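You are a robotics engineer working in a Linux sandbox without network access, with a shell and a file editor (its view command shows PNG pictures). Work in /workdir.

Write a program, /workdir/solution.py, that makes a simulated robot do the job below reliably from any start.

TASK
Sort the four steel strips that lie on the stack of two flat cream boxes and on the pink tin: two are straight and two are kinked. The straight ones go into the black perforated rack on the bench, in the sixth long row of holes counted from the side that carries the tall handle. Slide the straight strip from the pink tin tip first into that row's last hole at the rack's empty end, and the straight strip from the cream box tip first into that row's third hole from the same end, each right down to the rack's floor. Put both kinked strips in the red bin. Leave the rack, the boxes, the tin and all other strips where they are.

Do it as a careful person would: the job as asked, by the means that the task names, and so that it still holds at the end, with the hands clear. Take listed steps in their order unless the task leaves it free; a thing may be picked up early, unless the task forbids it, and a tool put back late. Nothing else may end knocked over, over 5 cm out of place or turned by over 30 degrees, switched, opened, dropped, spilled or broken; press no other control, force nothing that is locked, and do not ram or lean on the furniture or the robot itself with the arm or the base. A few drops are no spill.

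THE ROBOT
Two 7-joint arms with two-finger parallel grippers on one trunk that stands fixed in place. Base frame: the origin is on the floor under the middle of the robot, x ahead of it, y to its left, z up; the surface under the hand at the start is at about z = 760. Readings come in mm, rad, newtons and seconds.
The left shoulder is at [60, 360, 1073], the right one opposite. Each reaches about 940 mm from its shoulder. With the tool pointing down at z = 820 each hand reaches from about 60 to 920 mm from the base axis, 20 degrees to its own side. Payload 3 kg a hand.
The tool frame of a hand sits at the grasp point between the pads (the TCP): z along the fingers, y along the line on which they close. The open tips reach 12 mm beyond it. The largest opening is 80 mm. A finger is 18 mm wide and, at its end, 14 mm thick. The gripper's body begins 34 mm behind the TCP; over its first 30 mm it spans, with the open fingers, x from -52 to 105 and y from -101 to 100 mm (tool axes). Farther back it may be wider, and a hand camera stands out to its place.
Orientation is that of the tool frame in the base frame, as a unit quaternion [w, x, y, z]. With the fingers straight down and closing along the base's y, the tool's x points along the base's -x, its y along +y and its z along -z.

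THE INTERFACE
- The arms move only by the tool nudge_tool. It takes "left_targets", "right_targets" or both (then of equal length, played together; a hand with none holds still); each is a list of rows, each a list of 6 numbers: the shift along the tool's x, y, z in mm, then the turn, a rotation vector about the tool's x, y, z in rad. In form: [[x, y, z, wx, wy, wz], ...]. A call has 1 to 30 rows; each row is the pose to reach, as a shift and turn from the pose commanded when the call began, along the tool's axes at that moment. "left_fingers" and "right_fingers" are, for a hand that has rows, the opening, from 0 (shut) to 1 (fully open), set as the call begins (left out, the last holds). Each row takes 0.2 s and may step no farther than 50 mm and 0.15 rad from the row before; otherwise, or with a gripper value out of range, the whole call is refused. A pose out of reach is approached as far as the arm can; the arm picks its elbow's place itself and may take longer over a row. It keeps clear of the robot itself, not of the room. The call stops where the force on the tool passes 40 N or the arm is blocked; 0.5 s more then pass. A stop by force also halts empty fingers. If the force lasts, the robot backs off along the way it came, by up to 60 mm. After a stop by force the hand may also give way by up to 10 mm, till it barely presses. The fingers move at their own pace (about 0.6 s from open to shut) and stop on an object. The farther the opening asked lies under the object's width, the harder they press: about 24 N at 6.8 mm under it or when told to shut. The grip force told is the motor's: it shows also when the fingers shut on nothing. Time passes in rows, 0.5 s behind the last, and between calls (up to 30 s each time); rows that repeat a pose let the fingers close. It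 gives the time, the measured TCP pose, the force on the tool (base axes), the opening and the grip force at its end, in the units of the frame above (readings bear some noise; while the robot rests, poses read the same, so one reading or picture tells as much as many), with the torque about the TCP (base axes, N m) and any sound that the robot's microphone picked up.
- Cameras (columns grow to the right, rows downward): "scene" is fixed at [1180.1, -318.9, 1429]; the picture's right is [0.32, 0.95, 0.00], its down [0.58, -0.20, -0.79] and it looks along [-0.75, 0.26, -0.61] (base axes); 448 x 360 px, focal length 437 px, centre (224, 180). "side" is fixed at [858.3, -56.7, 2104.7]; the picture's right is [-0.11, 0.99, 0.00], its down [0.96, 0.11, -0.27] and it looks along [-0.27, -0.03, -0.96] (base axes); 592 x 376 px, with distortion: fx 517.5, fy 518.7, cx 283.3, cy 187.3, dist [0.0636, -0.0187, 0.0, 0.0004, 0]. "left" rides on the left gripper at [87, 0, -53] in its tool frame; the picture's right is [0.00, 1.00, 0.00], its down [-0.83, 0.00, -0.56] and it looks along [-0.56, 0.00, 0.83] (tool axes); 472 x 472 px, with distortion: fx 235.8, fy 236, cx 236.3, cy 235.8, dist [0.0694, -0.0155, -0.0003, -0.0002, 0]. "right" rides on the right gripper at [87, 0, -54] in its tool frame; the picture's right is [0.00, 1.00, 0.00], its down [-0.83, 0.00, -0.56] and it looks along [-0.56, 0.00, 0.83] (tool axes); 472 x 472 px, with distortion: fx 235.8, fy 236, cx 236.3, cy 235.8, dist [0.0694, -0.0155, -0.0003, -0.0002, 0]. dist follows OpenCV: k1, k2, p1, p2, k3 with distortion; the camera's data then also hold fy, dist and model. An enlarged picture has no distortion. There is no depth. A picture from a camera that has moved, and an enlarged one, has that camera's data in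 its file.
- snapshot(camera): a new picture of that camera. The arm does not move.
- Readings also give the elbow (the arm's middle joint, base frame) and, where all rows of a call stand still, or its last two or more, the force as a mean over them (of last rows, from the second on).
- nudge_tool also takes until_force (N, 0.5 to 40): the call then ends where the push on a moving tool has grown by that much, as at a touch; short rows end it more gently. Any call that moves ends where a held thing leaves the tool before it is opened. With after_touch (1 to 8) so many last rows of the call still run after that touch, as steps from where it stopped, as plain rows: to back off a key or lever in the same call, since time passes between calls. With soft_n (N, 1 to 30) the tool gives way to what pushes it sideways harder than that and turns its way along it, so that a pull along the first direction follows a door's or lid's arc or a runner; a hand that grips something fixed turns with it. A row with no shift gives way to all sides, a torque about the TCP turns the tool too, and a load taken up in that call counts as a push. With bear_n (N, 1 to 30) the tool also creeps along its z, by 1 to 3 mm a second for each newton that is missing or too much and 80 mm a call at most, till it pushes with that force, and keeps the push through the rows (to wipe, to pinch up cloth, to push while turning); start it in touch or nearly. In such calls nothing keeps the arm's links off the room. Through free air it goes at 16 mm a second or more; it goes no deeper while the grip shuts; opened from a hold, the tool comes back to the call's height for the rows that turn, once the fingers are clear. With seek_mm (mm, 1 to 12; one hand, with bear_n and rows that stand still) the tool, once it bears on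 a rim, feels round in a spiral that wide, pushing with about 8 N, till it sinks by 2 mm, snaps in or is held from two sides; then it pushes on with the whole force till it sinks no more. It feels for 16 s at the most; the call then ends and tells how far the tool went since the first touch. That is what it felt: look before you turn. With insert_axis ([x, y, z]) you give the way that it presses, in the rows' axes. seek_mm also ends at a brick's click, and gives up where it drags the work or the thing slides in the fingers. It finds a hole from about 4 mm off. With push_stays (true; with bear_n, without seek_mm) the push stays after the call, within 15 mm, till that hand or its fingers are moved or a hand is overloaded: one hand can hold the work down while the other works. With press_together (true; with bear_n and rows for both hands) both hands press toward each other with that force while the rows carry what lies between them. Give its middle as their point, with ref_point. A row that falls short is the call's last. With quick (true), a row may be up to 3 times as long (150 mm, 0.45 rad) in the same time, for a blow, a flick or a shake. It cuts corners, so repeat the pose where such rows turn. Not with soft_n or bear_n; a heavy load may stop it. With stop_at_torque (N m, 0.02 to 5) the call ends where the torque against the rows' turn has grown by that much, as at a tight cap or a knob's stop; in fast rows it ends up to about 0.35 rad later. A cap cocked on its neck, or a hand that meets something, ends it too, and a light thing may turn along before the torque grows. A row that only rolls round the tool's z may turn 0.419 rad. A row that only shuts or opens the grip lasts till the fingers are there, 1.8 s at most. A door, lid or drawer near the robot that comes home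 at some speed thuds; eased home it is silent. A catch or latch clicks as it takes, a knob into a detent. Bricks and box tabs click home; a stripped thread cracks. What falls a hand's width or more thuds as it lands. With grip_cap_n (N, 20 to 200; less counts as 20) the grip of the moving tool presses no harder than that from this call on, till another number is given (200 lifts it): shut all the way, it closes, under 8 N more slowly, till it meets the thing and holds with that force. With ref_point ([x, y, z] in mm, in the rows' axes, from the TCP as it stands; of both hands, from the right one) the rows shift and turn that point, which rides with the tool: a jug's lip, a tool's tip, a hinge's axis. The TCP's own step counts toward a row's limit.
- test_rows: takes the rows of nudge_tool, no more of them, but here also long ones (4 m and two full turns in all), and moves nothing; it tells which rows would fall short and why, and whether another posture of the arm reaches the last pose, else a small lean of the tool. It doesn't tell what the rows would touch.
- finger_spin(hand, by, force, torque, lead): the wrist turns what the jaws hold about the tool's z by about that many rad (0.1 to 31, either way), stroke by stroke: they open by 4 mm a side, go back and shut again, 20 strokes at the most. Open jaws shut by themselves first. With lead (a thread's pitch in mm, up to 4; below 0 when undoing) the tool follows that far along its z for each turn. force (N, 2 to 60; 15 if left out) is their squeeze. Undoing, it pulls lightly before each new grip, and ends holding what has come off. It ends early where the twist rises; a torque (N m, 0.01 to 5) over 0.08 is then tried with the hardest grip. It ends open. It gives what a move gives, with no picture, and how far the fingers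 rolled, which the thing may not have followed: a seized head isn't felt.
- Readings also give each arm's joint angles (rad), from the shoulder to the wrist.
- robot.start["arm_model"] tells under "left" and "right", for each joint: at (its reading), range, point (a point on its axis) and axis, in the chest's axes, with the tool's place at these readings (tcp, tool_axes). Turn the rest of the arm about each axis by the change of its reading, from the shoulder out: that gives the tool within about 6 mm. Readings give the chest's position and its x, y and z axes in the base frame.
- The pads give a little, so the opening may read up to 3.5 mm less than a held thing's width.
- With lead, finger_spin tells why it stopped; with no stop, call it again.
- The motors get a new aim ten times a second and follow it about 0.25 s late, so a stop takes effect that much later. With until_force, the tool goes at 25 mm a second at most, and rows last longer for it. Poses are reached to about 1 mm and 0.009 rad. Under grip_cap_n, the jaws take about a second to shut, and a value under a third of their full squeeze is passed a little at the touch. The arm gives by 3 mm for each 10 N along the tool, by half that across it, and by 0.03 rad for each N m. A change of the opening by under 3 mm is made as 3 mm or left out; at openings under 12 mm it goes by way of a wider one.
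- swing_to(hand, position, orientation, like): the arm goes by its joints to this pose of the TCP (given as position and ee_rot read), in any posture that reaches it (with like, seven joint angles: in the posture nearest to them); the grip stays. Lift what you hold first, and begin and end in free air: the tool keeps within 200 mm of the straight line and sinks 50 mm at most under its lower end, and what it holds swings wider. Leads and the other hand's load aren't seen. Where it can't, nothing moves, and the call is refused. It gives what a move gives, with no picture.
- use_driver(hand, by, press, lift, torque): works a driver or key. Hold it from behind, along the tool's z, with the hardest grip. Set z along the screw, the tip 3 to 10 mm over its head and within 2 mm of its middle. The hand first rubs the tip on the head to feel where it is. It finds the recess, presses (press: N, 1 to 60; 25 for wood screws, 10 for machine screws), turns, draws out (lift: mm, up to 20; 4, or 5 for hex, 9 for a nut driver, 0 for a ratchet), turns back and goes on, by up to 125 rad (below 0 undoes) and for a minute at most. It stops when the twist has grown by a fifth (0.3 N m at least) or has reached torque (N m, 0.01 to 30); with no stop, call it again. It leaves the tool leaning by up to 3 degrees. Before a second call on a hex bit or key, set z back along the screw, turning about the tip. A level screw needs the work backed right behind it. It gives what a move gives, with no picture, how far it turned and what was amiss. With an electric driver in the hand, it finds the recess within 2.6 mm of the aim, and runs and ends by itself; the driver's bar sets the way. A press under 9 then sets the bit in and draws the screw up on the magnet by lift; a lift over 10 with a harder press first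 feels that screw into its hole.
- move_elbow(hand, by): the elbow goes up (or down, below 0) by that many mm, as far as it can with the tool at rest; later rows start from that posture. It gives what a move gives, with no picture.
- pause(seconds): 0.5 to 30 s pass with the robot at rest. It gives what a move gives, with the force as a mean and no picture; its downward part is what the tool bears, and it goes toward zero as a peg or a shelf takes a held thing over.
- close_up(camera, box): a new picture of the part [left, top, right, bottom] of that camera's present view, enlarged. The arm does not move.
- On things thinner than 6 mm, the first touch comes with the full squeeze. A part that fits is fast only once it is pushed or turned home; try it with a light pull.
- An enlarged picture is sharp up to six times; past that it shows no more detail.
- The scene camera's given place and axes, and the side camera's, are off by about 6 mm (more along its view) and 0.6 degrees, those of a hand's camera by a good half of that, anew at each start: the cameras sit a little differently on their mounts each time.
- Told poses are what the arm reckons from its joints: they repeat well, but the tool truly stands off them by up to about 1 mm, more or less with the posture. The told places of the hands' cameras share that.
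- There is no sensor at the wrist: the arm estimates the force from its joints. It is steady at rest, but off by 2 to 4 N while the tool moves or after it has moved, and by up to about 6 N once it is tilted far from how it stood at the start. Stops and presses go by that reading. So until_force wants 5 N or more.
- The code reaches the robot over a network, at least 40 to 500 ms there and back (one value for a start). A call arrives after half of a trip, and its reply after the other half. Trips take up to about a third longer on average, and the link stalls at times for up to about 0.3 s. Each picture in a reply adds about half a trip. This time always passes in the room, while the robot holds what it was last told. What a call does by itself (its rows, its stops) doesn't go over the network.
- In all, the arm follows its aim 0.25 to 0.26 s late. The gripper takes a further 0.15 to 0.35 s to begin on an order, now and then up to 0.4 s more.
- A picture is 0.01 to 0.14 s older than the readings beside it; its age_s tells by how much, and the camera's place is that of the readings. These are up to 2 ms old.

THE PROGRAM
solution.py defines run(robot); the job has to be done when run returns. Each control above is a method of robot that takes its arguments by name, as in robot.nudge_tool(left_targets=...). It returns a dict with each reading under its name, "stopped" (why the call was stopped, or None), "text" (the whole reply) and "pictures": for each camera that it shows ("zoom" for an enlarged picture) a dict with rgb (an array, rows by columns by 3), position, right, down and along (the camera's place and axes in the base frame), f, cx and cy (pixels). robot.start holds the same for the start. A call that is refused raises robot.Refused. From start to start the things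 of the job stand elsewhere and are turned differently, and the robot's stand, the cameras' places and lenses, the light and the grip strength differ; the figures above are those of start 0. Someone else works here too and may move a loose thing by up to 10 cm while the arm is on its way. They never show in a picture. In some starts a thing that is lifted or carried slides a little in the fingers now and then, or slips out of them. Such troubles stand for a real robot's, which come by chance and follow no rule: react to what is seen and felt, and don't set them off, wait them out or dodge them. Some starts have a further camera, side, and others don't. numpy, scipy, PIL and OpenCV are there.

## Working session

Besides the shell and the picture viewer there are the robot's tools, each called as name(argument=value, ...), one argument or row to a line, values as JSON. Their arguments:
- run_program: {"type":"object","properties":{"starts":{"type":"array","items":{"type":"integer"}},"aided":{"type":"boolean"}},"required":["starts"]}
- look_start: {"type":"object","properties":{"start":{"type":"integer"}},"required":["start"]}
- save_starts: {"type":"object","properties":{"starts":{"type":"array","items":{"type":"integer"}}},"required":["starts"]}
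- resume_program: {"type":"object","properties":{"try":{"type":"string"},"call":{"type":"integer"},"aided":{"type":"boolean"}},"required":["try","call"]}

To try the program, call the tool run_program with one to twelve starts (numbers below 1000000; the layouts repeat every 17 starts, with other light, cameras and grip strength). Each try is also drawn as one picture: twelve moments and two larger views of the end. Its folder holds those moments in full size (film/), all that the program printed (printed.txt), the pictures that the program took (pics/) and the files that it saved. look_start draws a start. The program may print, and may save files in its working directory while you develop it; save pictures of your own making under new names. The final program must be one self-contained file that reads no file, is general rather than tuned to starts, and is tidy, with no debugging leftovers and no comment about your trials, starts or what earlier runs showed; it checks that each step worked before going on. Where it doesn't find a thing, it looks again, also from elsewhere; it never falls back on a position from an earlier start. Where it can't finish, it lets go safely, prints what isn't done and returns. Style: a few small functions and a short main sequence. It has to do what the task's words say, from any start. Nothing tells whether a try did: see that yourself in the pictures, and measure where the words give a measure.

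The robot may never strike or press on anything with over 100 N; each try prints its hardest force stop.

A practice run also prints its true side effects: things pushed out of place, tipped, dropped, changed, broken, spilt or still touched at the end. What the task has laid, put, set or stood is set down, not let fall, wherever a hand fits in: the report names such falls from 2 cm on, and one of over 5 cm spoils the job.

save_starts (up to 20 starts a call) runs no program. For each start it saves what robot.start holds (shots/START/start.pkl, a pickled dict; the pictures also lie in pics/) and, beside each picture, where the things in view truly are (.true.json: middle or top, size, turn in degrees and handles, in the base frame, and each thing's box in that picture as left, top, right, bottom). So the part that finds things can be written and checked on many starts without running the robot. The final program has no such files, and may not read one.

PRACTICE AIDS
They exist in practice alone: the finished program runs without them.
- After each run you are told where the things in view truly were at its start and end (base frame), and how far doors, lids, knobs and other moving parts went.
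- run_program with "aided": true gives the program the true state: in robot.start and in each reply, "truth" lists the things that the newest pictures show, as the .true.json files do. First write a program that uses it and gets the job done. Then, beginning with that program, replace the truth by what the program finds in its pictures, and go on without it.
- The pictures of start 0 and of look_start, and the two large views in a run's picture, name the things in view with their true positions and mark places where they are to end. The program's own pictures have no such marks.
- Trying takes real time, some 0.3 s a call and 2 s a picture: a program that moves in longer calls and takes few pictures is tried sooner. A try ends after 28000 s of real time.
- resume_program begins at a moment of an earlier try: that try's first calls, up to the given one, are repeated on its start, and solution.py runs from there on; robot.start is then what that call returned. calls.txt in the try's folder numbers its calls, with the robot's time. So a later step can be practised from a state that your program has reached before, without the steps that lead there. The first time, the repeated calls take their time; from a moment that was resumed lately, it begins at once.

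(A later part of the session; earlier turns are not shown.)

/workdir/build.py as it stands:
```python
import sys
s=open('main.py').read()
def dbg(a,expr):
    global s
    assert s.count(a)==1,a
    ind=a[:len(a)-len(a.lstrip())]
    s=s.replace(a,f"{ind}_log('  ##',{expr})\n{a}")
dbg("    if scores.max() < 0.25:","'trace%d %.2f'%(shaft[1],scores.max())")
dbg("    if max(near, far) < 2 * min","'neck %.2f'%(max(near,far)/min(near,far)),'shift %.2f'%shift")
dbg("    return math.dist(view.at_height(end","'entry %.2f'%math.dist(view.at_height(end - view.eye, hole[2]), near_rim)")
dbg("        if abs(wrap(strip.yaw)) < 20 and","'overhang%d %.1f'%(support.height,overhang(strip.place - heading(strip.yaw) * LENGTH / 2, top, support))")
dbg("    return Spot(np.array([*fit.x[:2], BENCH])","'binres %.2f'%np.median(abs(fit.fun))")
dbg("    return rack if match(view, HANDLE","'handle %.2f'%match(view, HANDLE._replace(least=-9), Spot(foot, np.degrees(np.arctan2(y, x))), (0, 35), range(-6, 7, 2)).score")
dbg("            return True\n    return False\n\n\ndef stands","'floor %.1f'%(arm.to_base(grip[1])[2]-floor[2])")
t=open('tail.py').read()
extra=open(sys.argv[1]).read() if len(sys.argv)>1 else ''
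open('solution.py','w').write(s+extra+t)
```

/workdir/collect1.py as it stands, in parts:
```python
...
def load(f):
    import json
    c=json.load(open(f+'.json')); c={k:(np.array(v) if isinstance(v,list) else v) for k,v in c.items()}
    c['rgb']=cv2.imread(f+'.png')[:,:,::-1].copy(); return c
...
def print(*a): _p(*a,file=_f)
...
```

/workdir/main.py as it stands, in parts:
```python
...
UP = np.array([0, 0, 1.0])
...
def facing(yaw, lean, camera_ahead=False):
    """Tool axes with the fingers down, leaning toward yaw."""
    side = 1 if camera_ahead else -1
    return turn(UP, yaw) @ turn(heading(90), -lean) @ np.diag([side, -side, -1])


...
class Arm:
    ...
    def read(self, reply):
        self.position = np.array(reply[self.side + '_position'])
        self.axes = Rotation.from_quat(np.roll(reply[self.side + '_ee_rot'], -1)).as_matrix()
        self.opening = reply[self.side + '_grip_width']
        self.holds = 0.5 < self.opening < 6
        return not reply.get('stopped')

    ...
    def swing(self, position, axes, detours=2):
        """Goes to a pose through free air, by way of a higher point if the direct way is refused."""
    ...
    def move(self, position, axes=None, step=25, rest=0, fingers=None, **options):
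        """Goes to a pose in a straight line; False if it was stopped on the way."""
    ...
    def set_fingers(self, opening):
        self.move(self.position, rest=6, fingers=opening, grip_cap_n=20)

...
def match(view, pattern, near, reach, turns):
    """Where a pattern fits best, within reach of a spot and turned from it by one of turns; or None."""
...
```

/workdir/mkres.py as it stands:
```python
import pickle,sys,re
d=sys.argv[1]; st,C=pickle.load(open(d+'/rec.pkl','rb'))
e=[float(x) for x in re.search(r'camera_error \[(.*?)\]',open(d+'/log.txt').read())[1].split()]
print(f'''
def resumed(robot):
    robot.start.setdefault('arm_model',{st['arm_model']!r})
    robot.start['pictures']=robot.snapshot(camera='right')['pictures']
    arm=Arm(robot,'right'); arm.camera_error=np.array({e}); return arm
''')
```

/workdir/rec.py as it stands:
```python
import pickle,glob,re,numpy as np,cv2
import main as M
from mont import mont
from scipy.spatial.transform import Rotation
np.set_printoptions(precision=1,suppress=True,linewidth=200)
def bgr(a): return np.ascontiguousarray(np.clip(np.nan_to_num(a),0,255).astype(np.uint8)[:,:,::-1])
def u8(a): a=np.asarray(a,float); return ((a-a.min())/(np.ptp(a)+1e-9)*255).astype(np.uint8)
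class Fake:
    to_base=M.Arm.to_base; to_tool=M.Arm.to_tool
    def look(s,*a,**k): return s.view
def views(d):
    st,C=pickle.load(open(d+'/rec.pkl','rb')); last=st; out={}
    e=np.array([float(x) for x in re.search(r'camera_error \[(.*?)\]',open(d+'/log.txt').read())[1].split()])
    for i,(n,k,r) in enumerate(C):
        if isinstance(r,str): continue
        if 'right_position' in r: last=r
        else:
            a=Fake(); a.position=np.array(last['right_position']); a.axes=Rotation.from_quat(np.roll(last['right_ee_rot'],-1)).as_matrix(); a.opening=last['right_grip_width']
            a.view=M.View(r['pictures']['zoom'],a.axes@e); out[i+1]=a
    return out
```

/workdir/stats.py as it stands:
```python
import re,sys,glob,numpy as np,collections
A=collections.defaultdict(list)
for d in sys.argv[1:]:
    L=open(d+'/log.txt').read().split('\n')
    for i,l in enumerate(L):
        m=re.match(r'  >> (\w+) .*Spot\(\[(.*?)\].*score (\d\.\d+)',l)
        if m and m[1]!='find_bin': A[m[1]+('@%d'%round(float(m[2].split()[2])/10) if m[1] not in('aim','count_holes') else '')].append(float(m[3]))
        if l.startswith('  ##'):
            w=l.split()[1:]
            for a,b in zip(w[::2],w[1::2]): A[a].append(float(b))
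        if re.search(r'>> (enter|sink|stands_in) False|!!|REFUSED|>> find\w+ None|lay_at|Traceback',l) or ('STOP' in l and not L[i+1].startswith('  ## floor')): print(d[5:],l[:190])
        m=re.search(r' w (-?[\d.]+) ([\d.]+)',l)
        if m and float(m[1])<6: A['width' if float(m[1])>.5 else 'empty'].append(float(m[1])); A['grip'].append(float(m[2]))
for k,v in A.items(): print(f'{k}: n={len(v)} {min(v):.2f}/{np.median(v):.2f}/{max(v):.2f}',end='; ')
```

run_program(
  starts=[1013,1014,1015,1016,1017,1030],
)

```text
start 1013: the program ran to its end; ended at 233 s after 122 calls; force stops 0; side effects: none; picture: runs/015_start1013/film.png
truly, at the start (base frame, mm): steel strip middle [567.0, 40.0, 877.0], turned 0.0 degrees; rack hole 48 in row 6 top [817.0, 21.0, 790.0], turned -88.0 degrees; steel strip middle [484.0, 295.0, 857.0], turned 0.0 degrees; rack hole 46 in row 6 top [816.0, 47.0, 790.0], turned -88.0 degrees; kinked reject strip middle [484.0, 145.0, 857.0], turned 0.0 degrees; red reject bin middle [578.0, -354.0, 822.0], turned 41.0 degrees; kinked reject strip middle [484.0, 215.0, 857.0], turned 0.0 degrees; flat packing box middle [560.0, 280.0, 832.0], turned -90.0 degrees; lid middle [570.0, 50.0, 867.0], turned -90.0 degrees; flat packing box middle [560.0, 280.0, 784.0], turned -90.0 degrees; tea tin middle [570.0, 50.0, 816.0], turned -90.0 degrees; steel strip middle [786.0, -154.0, 761.0], turned 57.0 degrees; steel strip middle [795.0, -116.0, 761.0], turned 49.0 degrees; steel strip middle [809.0, -151.0, 761.0], turned 64.0 degrees; perforated coating rack middle [796.0, 334.0, 1189.0], turned -88.0 degrees; steel strip middle [800.0, -88.0, 761.0], turned 36.0 degrees
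truly, at the end (base frame, mm): steel strip middle [817.0, 15.0, 841.0], turned 79.0 degrees; rack hole 48 in row 6 top [817.0, 21.0, 790.0], turned -88.0 degrees; steel strip middle [822.0, 49.0, 841.0], turned -165.0 degrees; rack hole 46 in row 6 top [816.0, 47.0, 790.0], turned -88.0 degrees; kinked reject strip middle [587.0, -362.0, 765.0], turned 37.0 degrees; red reject bin middle [578.0, -354.0, 822.0], turned 41.0 degrees; kinked reject strip middle [583.0, -364.0, 765.0], turned 24.0 degrees; steel strip middle [786.0, -154.0, 761.0], turned 57.0 degrees; steel strip middle [809.0, -151.0, 761.0], turned 64.0 degrees; steel strip middle [795.0, -116.0, 761.0], turned 49.0 degrees; steel strip middle [842.0, -146.0, 761.0], turned 70.0 degrees; steel strip middle [800.0, -88.0, 761.0], turned 36.0 degrees; lid middle [570.0, 50.0, 867.0], turned -90.0 degrees

start 1014: the program ran to its end; ended at 215 s after 120 calls; force stops 0; side effects: none; picture: runs/015_start1014/film.png
truly, at the start (base frame, mm): steel strip middle [517.0, -10.0, 877.0], turned 0.0 degrees; rack hole 48 in row 6 top [767.0, -29.0, 790.0], turned -88.0 degrees; steel strip middle [434.0, 245.0, 857.0], turned 0.0 degrees; rack hole 46 in row 6 top [766.0, -3.0, 790.0], turned -88.0 degrees; kinked reject strip middle [434.0, 95.0, 857.0], turned 0.0 degrees; red reject bin middle [581.0, -225.0, 822.0], turned -94.0 degrees; kinked reject strip middle [434.0, 165.0, 857.0], turned 0.0 degrees; perforated coating rack middle [746.0, 284.0, 1189.0], turned -88.0 degrees; flat packing box middle [510.0, 230.0, 832.0], turned -90.0 degrees; lid middle [520.0, 0.0, 867.0], turned -90.0 degrees; flat packing box middle [510.0, 230.0, 784.0], turned -90.0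 degrees; steel strip middle [736.0, -204.0, 761.0], turned 57.0 degrees; tea tin middle [520.0, 0.0, 816.0], turned -90.0 degrees; steel strip middle [745.0, -166.0, 761.0], turned 49.0 degrees; steel strip middle [759.0, -201.0, 761.0], turned 64.0 degrees; steel strip middle [767.0, 430.0, 841.0], turned 32.0 degrees
truly, at the end (base frame, mm): steel strip middle [767.0, -35.0, 841.0], turned 85.0 degrees; rack hole 48 in row 6 top [767.0, -29.0, 790.0], turned -88.0 degrees; steel strip middle [763.0, -4.0, 842.0], turned 4.0 degrees; rack hole 46 in row 6 top [766.0, -3.0, 790.0], turned -88.0 degrees; kinked reject strip middle [582.0, -223.0, 765.0], turned 75.0 degrees; red reject bin middle [581.0, -225.0, 823.0], turned -94.0 degrees; kinked reject strip middle [588.0, -225.0, 765.0], turned 74.0 degrees; steel strip middle [736.0, -204.0, 761.0], turned 57.0 degrees; lid middle [520.0, 0.0, 867.0], turned -90.0 degrees; steel strip middle [759.0, -201.0, 761.0], turned 64.0 degrees; steel strip middle [745.0, -166.0, 761.0], turned 49.0 degrees; steel strip middle [750.0, -138.0, 761.0], turned 36.0 degrees; steel strip middle [792.0, -196.0, 761.0], turned 70.0 degrees; tea tin middle [520.0, 0.0, 816.0], turned -90.0 degrees; steel strip middle [846.0, -244.0, 761.0], turned -8.0 degrees; steel strip middle [840.0, -124.0, 761.0], turned 11.0 degrees

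start 1015: the program ran to its end; ended at 273 s after 160 calls; force stops 0; side effects: bent on the floor; bent was dropped, not set down; picture: runs/015_start1015/film.png
truly, at the start (base frame, mm): steel strip middle [567.0, -60.0, 877.0], turned 0.0 degrees; rack hole 48 in row 6 top [817.0, -79.0, 790.0], turned -88.0 degrees; steel strip middle [484.0, 195.0, 857.0], turned 0.0 degrees; rack hole 46 in row 6 top [816.0, -53.0, 790.0], turned -88.0 degrees; kinked reject strip middle [484.0, 45.0, 857.0], turned 0.0 degrees; red reject bin middle [647.0, -472.0, 822.0], turned 97.0 degrees; kinked reject strip middle [484.0, 115.0, 857.0], turned 0.0 degrees; flat packing box middle [560.0, 180.0, 832.0], turned -90.0 degrees; lid middle [570.0, -50.0, 867.0], turned -90.0 degrees; perforated coating rack middle [796.0, 234.0, 1189.0], turned -88.0 degrees; flat packing box middle [560.0, 180.0, 784.0], turned -90.0 degrees; tea tin middle [570.0, -50.0, 816.0], turned -90.0 degrees
truly, at the end (base frame, mm): steel strip middle [817.0, -84.0, 841.0], turned 85.0 degrees; rack hole 48 in row 6 top [817.0, -79.0, 790.0], turned -88.0 degrees; steel strip middle [811.0, -56.0, 841.0], turned 27.0 degrees; rack hole 46 in row 6 top [816.0, -53.0, 790.0], turned -88.0 degrees; kinked reject strip middle [652.0, -471.0, 765.0], turned 83.0 degrees; red reject bin middle [647.0, -472.0, 823.0], turned 97.0 degrees; kinked reject strip middle [243.0, 285.0, 1.0], turned 81.0 degrees; lid middle [570.0, -50.0, 867.0], turned -90.0 degrees; flat packing box middle [560.0, 180.0, 832.0], turned -90.0 degrees; tea tin middle [570.0, -50.0, 816.0], turned -90.0 degrees; flat packing box middle [560.0, 180.0, 784.0], turned -90.0 degrees; perforated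 coating rack middle [796.0, 234.0, 1189.0], turned -88.0 degrees
Not done: second kinked strip into the bin (no such strip lies there; the strip is not to be seen; no such strip lies there)

start 1016: the program ran to its end; ended at 215 s after 123 calls; force stops 0; side effects: none; picture: runs/015_start1016/film.png
truly, at the start (base frame, mm): steel strip middle [517.0, -60.0, 877.0], turned 0.0 degrees; rack hole 48 in row 6 top [767.0, -79.0, 790.0], turned -88.0 degrees; steel strip middle [434.0, 195.0, 857.0], turned 0.0 degrees; rack hole 46 in row 6 top [766.0, -53.0, 790.0], turned -88.0 degrees; kinked reject strip middle [434.0, 45.0, 857.0], turned 0.0 degrees; red reject bin middle [519.0, -386.0, 822.0], turned -88.0 degrees; kinked reject strip middle [434.0, 115.0, 857.0], turned 0.0 degrees; flat packing box middle [510.0, 180.0, 832.0], turned -90.0 degrees; perforated coating rack middle [746.0, 234.0, 1189.0], turned -88.0 degrees; lid middle [520.0, -50.0, 867.0], turned -90.0 degrees; flat packing box middle [510.0, 180.0, 784.0], turned -90.0 degrees; tea tin middle [520.0, -50.0, 816.0], turned -90.0 degrees; steel strip middle [767.0, 380.0, 841.0], turned 32.0 degrees; steel strip middle [790.0, 361.0, 841.0], turned 152.0 degrees; steel strip middle [785.0, 371.0, 841.0], turned 92.0 degrees; steel strip middle [772.0, 391.0, 841.0], turned 92.0 degrees
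truly, at the end (base frame, mm): steel strip middle [766.0, -84.0, 842.0], turned 83.0 degrees; rack hole 48 in row 6 top [767.0, -79.0, 790.0], turned -88.0 degrees; steel strip middle [762.0, -55.0, 842.0], turned 20.0 degrees; rack hole 46 in row 6 top [766.0, -53.0, 790.0], turned -88.0 degrees; kinked reject strip middle [523.0, -382.0, 765.0], turned 84.0 degrees; red reject bin middle [519.0, -386.0, 822.0], turned -88.0 degrees; kinked reject strip middle [521.0, -387.0, 765.0], turned 57.0 degrees; steel strip middle [736.0, -254.0, 761.0], turned 57.0 degrees; steel strip middle [759.0, -251.0, 761.0], turned 64.0 degrees; steel strip middle [745.0, -216.0, 761.0], turned 49.0 degrees; lid middle [520.0, -50.0, 867.0], turned -90.0 degrees; steel strip middle [792.0, -246.0, 761.0], turned 70.0 degrees; steel strip middle [750.0, -188.0, 761.0], turned 36.0 degrees; tea tin middle [520.0, -50.0, 816.0], turned -90.0 degrees; steel strip middle [846.0, -294.0, 761.0], turned -8.0 degrees

start 1017: the program ran to its end; ended at 239 s after 123 calls; force stops 0; side effects: none; picture: runs/015_start1017/film.png
truly, at the start (base frame, mm): steel strip middle [517.0, -10.0, 877.0], turned 0.0 degrees; rack hole 48 in row 6 top [767.0, -29.0, 790.0], turned -88.0 degrees; steel strip middle [434.0, 245.0, 857.0], turned 0.0 degrees; rack hole 46 in row 6 top [766.0, -3.0, 790.0], turned -88.0 degrees; kinked reject strip middle [434.0, 95.0, 857.0], turned 0.0 degrees; red reject bin middle [511.0, -358.0, 822.0], turned -147.0 degrees; kinked reject strip middle [434.0, 165.0, 857.0], turned 0.0 degrees; perforated coating rack middle [746.0, 284.0, 1189.0], turned -88.0 degrees; lid middle [520.0, 0.0, 867.0], turned -90.0 degrees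; flat packing box middle [510.0, 230.0, 832.0], turned -90.0 degrees; tea tin middle [520.0, 0.0, 816.0], turned -90.0 degrees; steel strip middle [790.0, 411.0, 841.0], turned 152.0 degrees; steel strip middle [767.0, 430.0, 841.0], turned 32.0 degrees; steel strip middle [785.0, 421.0, 841.0], turned 92.0 degrees; flat packing box middle [510.0, 230.0, 784.0], turned -90.0 degrees; steel strip middle [772.0, 441.0, 841.0], turned 92.0 degrees
truly, at the end (base frame, mm): steel strip middle [766.0, -34.0, 841.0], turned 77.0 degrees; rack hole 48 in row 6 top [767.0, -29.0, 790.0], turned -88.0 degrees; steel strip middle [762.0, -5.0, 842.0], turned 25.0 degrees; rack hole 46 in row 6 top [766.0, -3.0, 790.0], turned -88.0 degrees; kinked reject strip middle [513.0, -361.0, 766.0], turned 15.0 degrees; red reject bin middle [511.0, -358.0, 822.0], turned -147.0 degrees; kinked reject strip middle [510.0, -362.0, 765.0], turned 7.0 degrees; steel strip middle [736.0, -204.0, 761.0], turned 57.0 degrees; lid middle [520.0, 0.0, 867.0], turned -90.0 degrees; steel strip middle [759.0, -201.0, 761.0], turned 64.0 degrees; steel strip middle [745.0, -166.0, 761.0], turned 49.0 degrees; tea tin middle [520.0, 0.0, 816.0], turned -90.0 degrees; steel strip middle [792.0, -196.0, 761.0], turned 70.0 degrees; steel strip middle [750.0, -138.0, 761.0], turned 36.0 degrees

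start 1030: the program ran to its end; ended at 216 s after 125 calls; force stops 0; side effects: none; picture: runs/015_start1030/film.png
truly, at the start (base frame, mm): steel strip middle [567.0, 40.0, 877.0], turned 0.0 degrees; rack hole 48 in row 6 top [817.0, 21.0, 790.0], turned -88.0 degrees; steel strip middle [484.0, 295.0, 857.0], turned 0.0 degrees; rack hole 46 in row 6 top [816.0, 47.0, 790.0], turned -88.0 degrees; kinked reject strip middle [484.0, 145.0, 857.0], turned 0.0 degrees; red reject bin middle [578.0, -354.0, 822.0], turned 41.0 degrees; kinked reject strip middle [484.0, 215.0, 857.0], turned 0.0 degrees; flat packing box middle [560.0, 280.0, 832.0], turned -90.0 degrees; flat packing box middle [560.0, 280.0, 784.0], turned -90.0 degrees; lid middle [570.0, 50.0, 867.0], turned -90.0 degrees; steel strip middle [786.0, -154.0, 761.0], turned 57.0 degrees; steel strip middle [809.0, -151.0, 761.0], turned 64.0 degrees; steel strip middle [795.0, -116.0, 761.0], turned 49.0 degrees; steel strip middle [800.0, -88.0, 761.0], turned 36.0 degrees; steel strip middle [842.0, -146.0, 761.0], turned 70.0 degrees; tea tin middle [570.0, 50.0, 816.0], turned -90.0 degrees
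truly, at the end (base frame, mm): steel strip middle [816.0, 15.0, 841.0], turned 71.0 degrees; rack hole 48 in row 6 top [817.0, 21.0, 790.0], turned -88.0 degrees; steel strip middle [813.0, 43.0, 842.0], turned 60.0 degrees; rack hole 46 in row 6 top [816.0, 47.0, 790.0], turned -88.0 degrees; kinked reject strip middle [581.0, -364.0, 767.0], turned 20.0 degrees; red reject bin middle [578.0, -354.0, 822.0], turned 41.0 degrees; kinked reject strip middle [580.0, -368.0, 765.0], turned 8.0 degrees; steel strip middle [786.0, -154.0, 761.0], turned 57.0 degrees; steel strip middle [809.0, -151.0, 761.0], turned 64.0 degrees; steel strip middle [795.0, -116.0, 761.0], turned 49.0 degrees; steel strip middle [842.0, -146.0, 761.0], turned 70.0 degrees; lid middle [570.0, 50.0, 867.0], turned -90.0 degrees; steel strip middle [800.0, -88.0, 761.0], turned 36.0 degrees
```

```bash
cd /workdir && python3 stats.py runs/015_* | cut -c1-900; grep -n "" runs/015_start1015/log.txt | sed -n '/put_in_rack/,$p' | awk '/put_in_rack/{c++} c>=2' | cut -c1-200 | head -80
```

```text
015_start1013 55 swing_to REFUSED it found no way there; nothing moved [799.3311645814988, 7.464831314603707, 1020.0]
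015_start1015   !! put_in_bin Failed('the strip slipped out of the hand')
015_start1015   !! examine Failed('no such strip lies there')
015_start1015   !! ready_strip Failed('no such strip lies there')
015_start1015   !! put_in_bin Failed('no such strip lies there')
015_start1015   >> find_top None
015_start1015   >> find_top None
015_start1015   >> find_top None
015_start1015   !! ready_strip Failed('the strip is not to be seen')
015_start1015   !! put_in_bin Failed('the strip is not to be seen')
015_start1015   !! examine Failed('no such strip lies there')
015_start1015   !! ready_strip Failed('no such strip lies there')
015_start1015   !! put_in_bin Failed('no such strip lies there')
015_start1030 55 swing_to REFUSED it found no way there; nothing moved [799.8087158155246, 11.010527010150334, 1020.0]
find_top@86: n=34 0.87/0.96/1.16; handle: n=12 0.38/0.53/0.65; find_rack@83: n=12 0.69/0.81/0.86; find_top@88: n=6 0.67/0.71/0.79; neck: n=24 3.95/9.16/20.53; shift: n=24 -0.75/-0.12/1.00; examine@88: n=12 0.56/0.59/0.61; overhang876: n=6 11.80/13.70/14.50; ready_strip@88: n=6 0.56/0.57/0.59; width: n=235 1.10/3.40/3.60; grip: n=248 0.00/20.95/42.00; count_holes: n=12 0.73/0.81/0.89; trace80: n=33 0.69/0.76/0.81; aim: n=12 0.57/0.66/0.70; entry: n=12 0.48/0.84/2.46; floor: n=12 -0.80/-0.05/0.60; trace45: n=12 0.69/0.77/0.82; examine@86: n=36 0.58/0.76/0.84; overhang856: n=18 16.00/18.25/21.00; ready_strip@86: n=18 0.69/0.78/0.84; binres: n=24 0.90/1.40/2.03; empty: n=13 0.00/0.00/0.50; 
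118:  >> put_in_rack None
119:71 swing_to t 134.0 [429.5, 129.9, 1180.2] F [-0.1, -2.5, 0.8] w 79.9 0.0  
120:72 close_up
121:  >> find_top Spot([560.4 179.7 856. ] yaw 0.0 score 0.94)
122:73 close_up
123:74 swing_to t 137.1 [452.8, 126.1, 942.7] F [-1.6, -2.3, 0.6] w 79.9 0.1  
124:75 close_up
125:  >> examine Spot([483.2 125.  857.5] yaw 0.0 score 0.84)
126:  ## overhang856 19.5
127:  >> ready_strip Spot([483.2 125.  857.5] yaw 0.0 score 0.84)
128:76 nudge_tool t 139.0 [439.6, 124.5, 909.4] F [-0.5, -1.8, -0.1] w 79.9 0.1  
129:77 close_up
130:  >> examine Spot([482.4 125.  857.5] yaw 0.0 score 0.84)
131:78 nudge_tool t 144.6 [439.6, 124.5, 909.5] F [-0.6, -1.8, -0.1] w 20.0 0.0  
132:79 nudge_tool t 145.6 [438.4, 125.2, 884.2] F [-0.8, -1.5, 0.2] w 20.0 0.0  
133:80 nudge_tool t 147.1 [438.4, 125.1, 864.5] F [-1.6, 0.3, 3.0] w 20.0 0.0  
134:81 nudge_tool t 150.1 [438.4, 125.0, 864.5] F [-1.2, -0.7, 3.5] w 3.5 22.0  
135:82 nudge_tool t 151.4 [438.1, 124.9, 894.2] F [1.0, -1.3, -1.2] w 3.5 22.1  
136:83 nudge_tool t 153.5 [438.2, 124.4, 1015.0] F [-0.1, -1.2, -0.8] w 3.5 22.1  
137:  >> pick [[  7.    0.    8. ] [-96.5   0.   -6.5]]
138:84 swing_to t 155.6 [539.6, -301.0, 1180.2] F [-1.1, -1.4, 0.2] w 1.1 12.9  
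139:85 close_up
140:  ## binres 0.90
141:  >> find_bin Spot([ 644.7 -468.8  760. ] yaw 96.5 score 0.00)
142:86 swing_to t 158.8 [649.7, -506.6, 990.3] F [-0.5, -0.1, 1.6] w 0.5 42.0  
143:87 close_up
144:  ## binres 1.26
145:  >> find_bin Spot([ 645.5 -471.6  760. ] yaw 96.9 score 0.00)
146:  !! put_in_bin Failed('the strip slipped out of the hand')
147:88 nudge_tool t 160.1 [649.2, -506.7, 1010.0] F [0.3, -0.4, -1.6] w 0.5 41.4  
148:89 nudge_tool t 163.0 [649.3, -506.8, 1010.0] F [0.2, -0.4, -1.5] w 79.9 0.0  
149:  >> let_go None
150:90 swing_to t 166.9 [429.7, 130.2, 1180.9] F [-0.5, -3.3, -0.1] w 79.9 0.0  
151:91 close_up
152:  >> find_top Spot([561.  179.3 856. ] yaw 0.0 score 0.95)
153:92 close_up
154:93 swing_to t 170.1 [452.1, 56.0, 943.1] F [-1.7, -1.6, -1.4] w 79.9 0.1  heard: thud
155:94 close_up
156:  >> examine Spot([482.2  55.6 857.5] yaw 0.0 score 0.75)
157:  ## overhang856 21.0
158:  >> ready_strip Spot([482.2  55.6 857.5] yaw 0.0 score 0.75)
159:95 nudge_tool t 172.1 [437.9, 55.8, 909.2] F [-1.5, -1.4, 0.9] w 79.9 0.1  
160:96 close_up
161:  >> examine Spot([483.   54.8 857.5] yaw 0.0 score 0.76)
162:97 nudge_tool t 177.8 [438.0, 55.8, 909.3] F [-1.5, -1.4, 1.0] w 20.0 0.0  
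163:98 nudge_tool t 178.7 [439.5, 55.2, 884.8] F [-2.4, -2.3, 0.1] w 20.0 0.0  
164:99 nudge_tool t 180.3 [438.5, 54.4, 864.3] F [-1.2, -1.1, 1.7] w 20.0 0.2  
165:100 nudge_tool t 183.4 [438.5, 54.4, 864.3] F [-1.1, -1.1, 1.8] w 3.5 22.1  heard: thud
166:101 nudge_tool t 184.9 [438.5, 55.2, 894.0] F [-1.7, -2.0, -0.3] w 3.5 22.4  
167:102 nudge_tool t 187.0 [438.8, 54.4, 1014.9] F [-0.7, -1.6, 0.9] w 3.5 22.5  
168:  >> pick [[  7.    0.    8. ] [-96.5   0.   -6.5]]
169:103 swing_to t 188.9 [540.0, -300.3, 1179.8] F [-0.9, -1.7, -0.6] w 3.5 22.0  
170:104 close_up
171:  ## binres 1.02
172:  >> find_bin Spot([ 644.8 -468.6  760. ] yaw 96.7 score 0.00)
173:105 swing_to t 192.2 [649.0, -506.2, 990.6] F [-0.6, -0.6, 0.4] w 3.5 21.9  
174:106 close_up
175:  ## binres 1.41
176:  >> find_bin Spot([ 645.5 -471.4  760. ] yaw 96.9 score 0.00)
177:107 nudge_tool t 193.7 [650.1, -509.1, 950.0] F [-0.4, 0.0, 3.2] w 3.5 21.7  
178:108 nudge_tool t 199.4 [650.2, -508.3, 829.7] F [-0.9, -0.5, 1.1] w 3.5 21.4  
179:109 nudge_tool t 201.5 [650.6, -509.1, 804.8] F [-1.9, 1.1, 1.8] w 3.5 21.7  
180:110 nudge_tool t 203.9 [650.1, -509.3, 804.9] F [-2.5, 1.2, 0.9] w 20.5 0.1  
181:111 nudge_tool t 206.6 [650.2, -509.7, 984.5] F [-1.8, -0.6, 0.1] w 79.9 0.0  
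182:112 close_up
183:113 nudge_tool t 212.9 [650.2, -509.4, 985.0] F [-1.9, -1.3, -0.6] w 0.0 0.0  
184:114 nudge_tool t 215.8 [650.2, -509.4, 985.0] F [-1.9, -1.3, -0.6] w 79.7 0.0  
185:  >> put_in_bin None
186:115 swing_to t 219.8 [429.9, 129.8, 1180.3] F [-0.8, -0.5, 1.8] w 79.7 0.1  
187:116 close_up
188:  >> find_top Spot([561.1 179.2 856. ] yaw 0.0 score 0.96)
189:117 close_up
190:118 swing_to t 222.3 [400.1, 230.4, 1179.9] F [-1.0, -1.3, -0.9] w 79.7 0.0  
191:119 close_up
192:  >> find_top Spot([560.8 181.9 856. ] yaw 0.0 score 0.95)
193:120 close_up
194:121 swing_to t 225.4 [600.9, 59.6, 1180.5] F [0.0, -1.0, 0.9] w 79.7 0.1  
195:122 close_up
196:  >> find_top Spot([559.9 181.6 856. ] yaw 0.0 score 1.07)
197:123 close_up
```

```bash
cd /workdir && cat mont.py; python3 - <<'E'
from rec import *
V=views('runs/015_start1015')
ims=[cv2.resize(bgr(V[i].view.rgb),(600,600),interpolation=cv2.INTER_AREA) for i in (85,87,91,104)]
cv2.imwrite('o1.png',np.vstack([np.hstack(ims[:2]),np.hstack(ims[2:])]))
st,C=pickle.load(open('runs/015_start1015/rec.pkl','rb'))
for i in (83,84,86,88,89): print(i,C[i-1][2]['text'][:1200].replace('\n',' | ')[-700:])
E
```

```text
import cv2,numpy as np,sys
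def mont(files,out,cols=3,w=None):
    ims=[cv2.imread(f) if isinstance(f,str) else f for f in files]
    H,W=ims[0].shape[:2]
    if w: H,W=int(H*w/W),w
    ims=[cv2.resize(i if i.ndim==3 else cv2.cvtColor(i,8),(W,H),interpolation=cv2.INTER_AREA) for i in ims]
    while len(ims)%cols: ims.append(np.zeros_like(ims[0]))
    cv2.imwrite(out,np.vstack([np.hstack(ims[i:i+cols]) for i in range(0,len(ims),cols)]))
if __name__=='__main__':
    mont(sys.argv[3:],'v/m.png',int(sys.argv[1]),int(sys.argv[2]))
83 _torque: [-0.08, 0.12, -0.05] | left_grip_width: 79.9 | left_gripper_force: 0.0 | left_joint angles: [-0.045, -0.569, -0.377, 2.25, -0.202, 1.431, -0.339] | left_elbow: [-47.1, 385.8, 1380.9] | right_position: [438.2, 124.4, 1015.0] | right_ee_rot: [-0.071, 0.001, 0.998, 0.0] | right_contact_force: [-0.1, -1.2, -0.8] | right_torque: [0.11, -0.08, -0.07] | right_grip_width: 3.5 | right_gripper_force: 22.1 | right_joint angles: [0.846, 0.3, 0.037, 1.799, 0.108, 1.136, 0.833] | right_elbow: [172.1, -229.1, 1351.0] | right joints allow a turn about the tool's z of: [1.222, -4.538] | chest position: [0.2, 0.1, 1073.1] | chest axes: [[1.0, 0.0, -0.0002], [0.0, 1.0, -0.0001], [0.0002, 0.0001, 1.0]]
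84 , 1.0, 0.0] | left_contact_force: [-1.2, 0.0, 0.3] | left_torque: [0.01, -0.02, -0.1] | left_grip_width: 79.9 | left_gripper_force: 0.1 | left_joint angles: [-0.045, -0.569, -0.377, 2.25, -0.201, 1.431, -0.339] | left_elbow: [-47.1, 385.8, 1380.9] | right_position: [539.6, -301.0, 1180.2] | right_ee_rot: [-0.13, 0.001, 0.992, 0.001] | right_contact_force: [-1.1, -1.4, 0.2] | right_torque: [0.17, -0.26, -0.05] | right_grip_width: 1.1 | right_gripper_force: 12.9 | right_joint angles: [0.131, -0.075, -0.021, 1.836, 0.03, 1.639, 0.11] | right_elbow: [118.1, -353.8, 1393.9] | chest position: [0.1, -0.0, 1073.1] | chest axes: [[1.0, -0.0002, -0.0001], [0.0002, 1.0, -0.0001], [0.0001, 0.0001, 1.0]]
86  [0.0, 0.0, 1.0, 0.0] | left_contact_force: [-1.2, 1.2, 0.1] | left_torque: [-0.12, -0.1, -0.1] | left_grip_width: 79.9 | left_gripper_force: 0.0 | left_joint angles: [-0.045, -0.569, -0.377, 2.25, -0.201, 1.431, -0.339] | left_elbow: [-47.1, 385.8, 1380.9] | right_position: [649.7, -506.6, 990.3] | right_ee_rot: [0.161, 0.725, -0.645, 0.181] | right_contact_force: [-0.5, -0.1, 1.6] | right_torque: [-0.1, -0.19, -0.19] | right_grip_width: 0.5 | right_gripper_force: 42.0 | right_joint angles: [-0.129, 0.225, -0.019, 2.04, -0.644, 0.848, -1.407] | right_elbow: [209.9, -381.0, 1362.9] | chest position: [-0.1, -0.0, 1073.1] | chest axes: [[1.0, 0.0, 0.0001], [0.0, 1.0, 0.0], [-0.0001, 0.0, 1.0]]
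88 torque: [-0.13, -0.05, -0.1] | left_grip_width: 79.9 | left_gripper_force: 0.1 | left_joint angles: [-0.045, -0.569, -0.377, 2.25, -0.201, 1.431, -0.339] | left_elbow: [-47.1, 385.8, 1380.9] | right_position: [649.2, -506.7, 1010.0] | right_ee_rot: [0.16, 0.725, -0.645, 0.181] | right_contact_force: [0.3, -0.4, -1.6] | right_torque: [-0.1, -0.06, -0.34] | right_grip_width: 0.5 | right_gripper_force: 41.4 | right_joint angles: [-0.129, 0.197, -0.014, 2.028, -0.623, 0.883, -1.435] | right_elbow: [201.0, -380.0, 1366.9] | right joints allow a turn about the tool's z of: [3.491, -2.269] | chest position: [0.1, -0.0, 1073.1] | chest axes: [[1.0, 0.0, -0.0001], [0.0, 1.0, 0.0], [0.0001, 0.0, 1.0]]
89 _grip_width: 79.9 | left_gripper_force: 0.0 | left_joint angles: [-0.045, -0.569, -0.377, 2.25, -0.201, 1.431, -0.339] | left_elbow: [-47.1, 385.8, 1380.9] | right_position: [649.3, -506.8, 1010.0] | right_ee_rot: [0.16, 0.725, -0.645, 0.181] | right_contact_force: [0.2, -0.4, -1.5] | right_mean force: [0.29, -0.42, -1.51] | right_torque: [-0.1, -0.06, -0.34] | right_grip_width: 79.9 | right_gripper_force: 0.0 | right_joint angles: [-0.129, 0.197, -0.014, 2.028, -0.623, 0.883, -1.433] | right_elbow: [201.0, -380.0, 1366.9] | right joints allow a turn about the tool's z of: [3.491, -2.269] | chest position: [-0.0, -0.0, 1073.1] | chest axes: [[1.0, 0.0, 0.0], [0.0, 1.0, 0.0], [0.0, 0.0, 1.0]]
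```

View /workdir/o1.png

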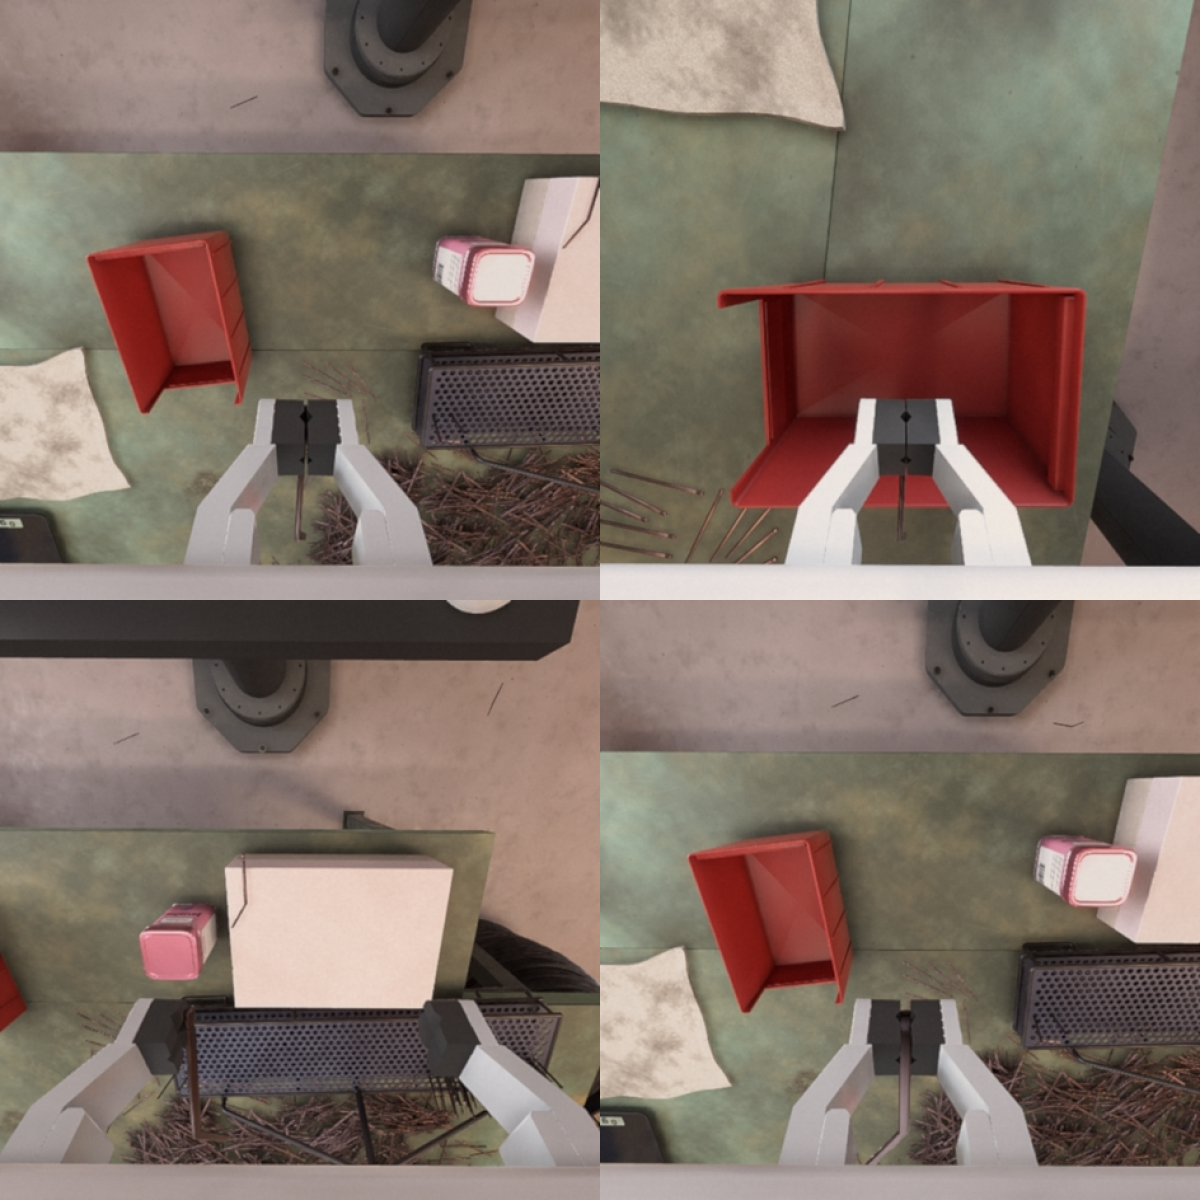

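```bash
cd /workdir && cat > rolls.py <<'E'
import re,glob,sys
tot=0;emp=[]
for d in sorted(sum([glob.glob(a) for a in sys.argv[1:]],[])):
    try: L=open(d+'/log.txt').read().split('\n')
    except: continue
    seq=[]
    for l in L+['0 x t 0 [0] F [0] w 80 0']:
        m=re.match(r'(\d+) (\w+) t .* w ([-\d.]+) ([-\d.]+)',l)
        if not m: continue
        w,f=float(m[3]),float(m[4])
        if w<6: seq.append((int(m[1]),m[2][:2],w,f))
        elif seq:
            if max(s[2] for s in seq)<0.45: emp.append(seq[0][2:])
            else:
                tot+=1
                if min(s[2] for s in seq)<3.2 or max(s[3] for s in seq)>30:
                    out=[s for i,s in enumerate(seq) if i==0 or abs(s[2]-seq[i-1][2])>0.25 or abs(s[3]-seq[i-1][3])>4]
                    print(d[5:],out,'end',seq[-1][0])
            seq=[]
print(tot,'grips; empties',sorted(set(emp)),len(emp))
E
python3 rolls.py 'runs/0*'
```

```text
010_start1001 [(75, 'nu', 3.1, 18.7), (76, 'nu', 3.4, 17.8), (78, 'sw', 3.1, 18.4)] end 84
011_start1003 [(75, 'nu', 3.1, 17.8)] end 84
011_start1005 [(46, 'nu', 3.4, 24.0), (49, 'sw', 1.2, 21.7)] end 62
011_start1006 [(75, 'nu', 3.2, 22.5)] end 84
011_start1007 [(72, 'nu', 3.5, 23.0), (73, 'nu', 3.2, 22.5), (77, 'sw', 1.2, 22.3)] end 81
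011_start1008 [(90, 'nu', 3.4, 18.8)] end 99
011_start1011 [(46, 'nu', 3.5, 20.5), (49, 'sw', 3.2, 20.5)] end 62
011_start1011 [(75, 'nu', 3.5, 21.0), (78, 'sw', 3.2, 20.8), (80, 'sw', 1.2, 20.2)] end 84
011_start1011 [(96, 'nu', 3.5, 20.5), (99, 'sw', 1.2, 19.5)] end 105
011_start1012 [(16, 'nu', 3.5, 19.4), (28, 'nu', 3.2, 19.4), (33, 'nu', 1.4, 13.1)] end 33
011_start1012 [(46, 'nu', 3.5, 19.9), (49, 'sw', 3.2, 19.0), (58, 'nu', 1.4, 19.2)] end 59
011_start1012 [(72, 'nu', 3.5, 19.6), (75, 'sw', 3.2, 19.5), (80, 'nu', 1.1, 12.6), (81, 'nu', 1.1, 19.1)] end 81
011_start1013 [(16, 'nu', 3.4, 22.7), (21, 'sw', 3.1, 21.4), (31, 'nu', 1.1, 22.0)] end 33
015_start1013 [(83, 'nu', 3.1, 22.6)] end 92
015_start1013 [(108, 'nu', 3.1, 17.6)] end 117
015_start1015 [(81, 'nu', 3.5, 22.0), (84, 'sw', 1.1, 12.9), (86, 'sw', 0.5, 42.0)] end 88
76 grips; empties [(0.0, 0.0), (0.0, 0.1), (0.0, 0.4), (0.0, 3.1), (0.0, 15.4), (0.0, 15.5), (0.0, 15.8), (0.0, 24.8), (0.0, 30.4), (0.0, 33.4)] 13
```

```bash
cd /workdir && python3 mkres.py runs/015_start1015 > ex.py && cat >> ex.py <<'E'
def run(robot):
    arm=resumed(robot); p,A=arm.position,arm.axes
    for f in (0.012,0.006,0.002):
        arm.set_fingers(f)
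        arm.move(p+UP*30,A,step=10); arm.move(p+UP*150,A)
        for i in range(3):
            arm.swing(np.array([540,-300,1180.]),facing(0,-15)); arm.swing(np.array([650,-506,990.]),facing(97,-28))
        arm.swing(p+UP*150,A); arm.move(p+UP*20,A); arm.move(p+UP*0.5,A,step=3); arm.set_fingers(0.25)
E
python3 build.py ex.py; grep -n "^8[01] " runs/015_start1015/calls.txt
```

```text
80:80 147.1 s nudge_tool
81:81 150.1 s nudge_tool
```

resume_program(
  try="015_start1015",
  call=80,
)

```text
start 1015: the program ran to its end; ended at 251 s after 40 calls; force stops 0; side effects: none; picture: runs/016_start1015/film.png
truly, at the start (base frame, mm): steel strip middle [567.0, -60.0, 877.0], turned 0.0 degrees; rack hole 48 in row 6 top [817.0, -79.0, 790.0], turned -88.0 degrees; steel strip middle [484.0, 195.0, 857.0], turned 0.0 degrees; rack hole 46 in row 6 top [816.0, -53.0, 790.0], turned -88.0 degrees; kinked reject strip middle [484.0, 45.0, 857.0], turned 0.0 degrees; red reject bin middle [647.0, -472.0, 822.0], turned 97.0 degrees; kinked reject strip middle [484.0, 115.0, 857.0], turned 0.0 degrees; flat packing box middle [560.0, 180.0, 832.0], turned -90.0 degrees; lid middle [570.0, -50.0, 867.0], turned -90.0 degrees; perforated coating rack middle [796.0, 234.0, 1189.0], turned -88.0 degrees; flat packing box middle [560.0, 180.0, 784.0], turned -90.0 degrees; tea tin middle [570.0, -50.0, 816.0], turned -90.0 degrees
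truly, at the end (base frame, mm): steel strip middle [817.0, -84.0, 841.0], turned 85.0 degrees; rack hole 48 in row 6 top [817.0, -79.0, 790.0], turned -88.0 degrees; steel strip middle [811.0, -56.0, 841.0], turned 27.0 degrees; rack hole 46 in row 6 top [816.0, -53.0, 790.0], turned -88.0 degrees; kinked reject strip middle [484.0, 45.0, 857.0], turned 0.0 degrees; red reject bin middle [647.0, -472.0, 822.0], turned 97.0 degrees; kinked reject strip middle [487.0, 126.0, 856.0], turned 0.0 degrees; flat packing box middle [560.0, 180.0, 832.0], turned -90.0 degrees; flat packing box middle [560.0, 180.0, 784.0], turned -90.0 degrees; lid middle [570.0, -50.0, 867.0], turned -90.0 degrees; tea tin middle [570.0, -50.0, 816.0], turned -90.0 degrees; perforated coating rack middle [796.0, 234.0, 1189.0], turned -88.0 degrees
```

```bash
cd /workdir && sed -E 's/ t [0-9.]+ \[.*\] w//; s/_tool|_to//' runs/016*/log.txt | tr '\n' ';' | cut -c1-1800
```

```text
1 snapshot;2 nudge 3.5 22.0  ;3 nudge 3.5 21.8  ;4 nudge 3.5 22.8  ;5 swing 1.4 13.7  ;6 swing 1.1 20.2  ;7 swing 1.1 20.3  ;8 swing 1.1 19.9  ;9 swing 1.1 20.9  ;10 swing 1.1 20.8  ;11 swing 1.1 20.6  ;12 nudge 1.1 20.4  ;13 nudge 1.1 20.2  ;14 nudge 20.2 0.0  ;15 nudge 0.8 42.0  ;16 nudge 0.8 41.7  ;17 nudge 0.8 41.9  ;18 swing 0.8 41.8  ;19 swing 0.8 42.2  ;20 swing 0.8 41.6  ;21 swing 0.8 41.9  ;22 swing 0.8 42.0  ;23 swing 0.8 41.6  ;24 swing 0.8 42.1  ;25 nudge 0.8 42.3  ;26 nudge 0.8 42.2  ;27 nudge 19.7 0.1  ;28 nudge 0.8 42.1  ;29 nudge 0.8 42.2  ;30 nudge 0.8 41.7  ;31 swing 0.8 41.8  ;32 swing 0.8 42.3  ;33 swing 0.8 42.1  ;34 swing 0.8 41.4  ;35 swing 0.8 41.6  ;36 swing 0.8 41.6  ;37 swing 0.8 42.1  ;38 nudge 0.8 42.0  ;39 nudge 0.8 41.6  ;40 nudge 19.7 0.0  ;
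```

```bash
cd /workdir && sed -i 's/(0.012,0.006,0.002)/(0.035,0.025,0.02,0.016)/; s/for i in range(3)/for i in range(2)/' ex.py && python3 build.py ex.py
```

```text
(no output)
```

resume_program(
  try="015_start1015",
  call=80,
)

```text
start 1015: the program ran to its end; ended at 168 s after 9 calls; force stops 0; side effects: bent is still touched; picture: runs/017_start1015/film.png
truly, at the start (base frame, mm): steel strip middle [567.0, -60.0, 877.0], turned 0.0 degrees; rack hole 48 in row 6 top [817.0, -79.0, 790.0], turned -88.0 degrees; steel strip middle [484.0, 195.0, 857.0], turned 0.0 degrees; rack hole 46 in row 6 top [816.0, -53.0, 790.0], turned -88.0 degrees; kinked reject strip middle [484.0, 45.0, 857.0], turned 0.0 degrees; red reject bin middle [647.0, -472.0, 822.0], turned 97.0 degrees; kinked reject strip middle [484.0, 115.0, 857.0], turned 0.0 degrees; flat packing box middle [560.0, 180.0, 832.0], turned -90.0 degrees; lid middle [570.0, -50.0, 867.0], turned -90.0 degrees; perforated coating rack middle [796.0, 234.0, 1189.0], turned -88.0 degrees; flat packing box middle [560.0, 180.0, 784.0], turned -90.0 degrees; tea tin middle [570.0, -50.0, 816.0], turned -90.0 degrees
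truly, at the end (base frame, mm): steel strip middle [817.0, -84.0, 841.0], turned 85.0 degrees; rack hole 48 in row 6 top [817.0, -79.0, 790.0], turned -88.0 degrees; steel strip middle [811.0, -56.0, 841.0], turned 27.0 degrees; rack hole 46 in row 6 top [816.0, -53.0, 790.0], turned -88.0 degrees; kinked reject strip middle [484.0, 45.0, 857.0], turned 0.0 degrees; red reject bin middle [647.0, -472.0, 822.0], turned 97.0 degrees; kinked reject strip middle [689.0, -235.0, 975.0], turned 62.0 degrees; lid middle [570.0, -50.0, 867.0], turned -90.0 degrees; steel strip middle [786.0, -254.0, 761.0], turned 57.0 degrees; steel strip middle [795.0, -216.0, 761.0], turned 49.0 degrees; steel strip middle [809.0, -251.0, 761.0], turned 64.0 degrees; steel strip middle [800.0, -188.0, 761.0], turned 36.0 degrees; steel strip middle [842.0, -246.0, 761.0], turned 70.0 degrees; tea tin middle [570.0, -50.0, 816.0], turned -90.0 degrees; steel strip middle [896.0, -294.0, 761.0], turned -8.0 degrees; steel strip middle [890.0, -174.0, 761.0], turned 11.0 degrees
cent call last):
  File "solution.py", line 763, in run
    try: _run(rec)
         ~~~~^^^^^
  File "solution.py", line 721, in run
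    arm.swing(p+UP*150,A); arm.move(p+UP*20,A); arm.move(p+UP*0.5,A,step=3); arm.set_fingers(0.25)
    ~~~~~~~~~^^^^^^^^^^^^
  File "solution.py", line 145, in swing
    raise Failed('the arm was stopped on its way')
<run_path>.Failed: the arm was stopped on its way
```

```bash
cd /workdir && sed -E 's/ t [0-9.]+ \[.*\] w//; s/_tool|_to//' runs/017*/log.txt | tr '\n' ';' | cut -c1-1800
```

```text
1 snapshot;2 nudge 3.5 13.5  ;3 nudge 3.5 13.3  ;4 nudge 3.5 14.3  ;5 swing 3.5 13.6  ;6 swing 3.5 13.3  ;7 swing 3.0 41.8  ;8 swing 3.0 41.5  ;9 swing 3.0 41.6 STOP stopped (right hand): the held thing left the tool; the commanded pose is now the measured one ;Traceback (most recent call last):  File "solution.py", line 763, in run    try: _run(rec)         ~~~~^^^^^  File "solution.py", line 721, in run    arm.swing(p+UP*150,A); arm.move(p+UP*20,A); arm.move(p+UP*0.5,A,step=3); arm.set_fingers(0.25)    ~~~~~~~~~^^^^^^^^^^^^  File "solution.py", line 145, in swing    raise Failed('the arm was stopped on its way')<run_path>.Failed: the arm was stopped on its way;
```

```bash
cd /workdir && cut -c1-150 runs/017*/log.txt | head -9; python3 -c "
import cv2; a=cv2.imread('runs/017_start1015/film.png'); cv2.imwrite('o1.png',cv2.resize(a[600:,740:1180],None,fx=2,fy=2,interpolation=cv2.INTER_CUBIC))"
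```

```text
1 snapshot
2 nudge_tool t 150.4 [438.2, 125.3, 864.7] F [-1.0, -0.9, 3.9] w 3.5 13.5  
3 nudge_tool t 151.8 [438.2, 125.2, 894.6] F [-0.5, -1.0, -1.8] w 3.5 13.3  
4 nudge_tool t 153.7 [438.7, 124.7, 1015.1] F [0.1, -0.8, -1.1] w 3.5 14.3  
5 swing_to t 155.9 [540.1, -300.2, 1180.5] F [-1.4, -1.2, 0.8] w 3.5 13.6  
6 swing_to t 158.9 [649.9, -506.4, 990.1] F [0.1, 0.4, 1.4] w 3.5 13.3  
7 swing_to t 162.4 [539.9, -299.8, 1180.0] F [-0.9, -3.3, 0.1] w 3.0 41.8  
8 swing_to t 165.3 [649.9, -506.4, 990.0] F [-1.3, 0.0, 1.3] w 3.0 41.5  
9 swing_to t 167.4 [661.6, -270.5, 994.0] F [-0.1, -2.0, 0.7] w 3.0 41.6 STOP stopped (right hand): the held thing left the tool; the commanded pose i
```

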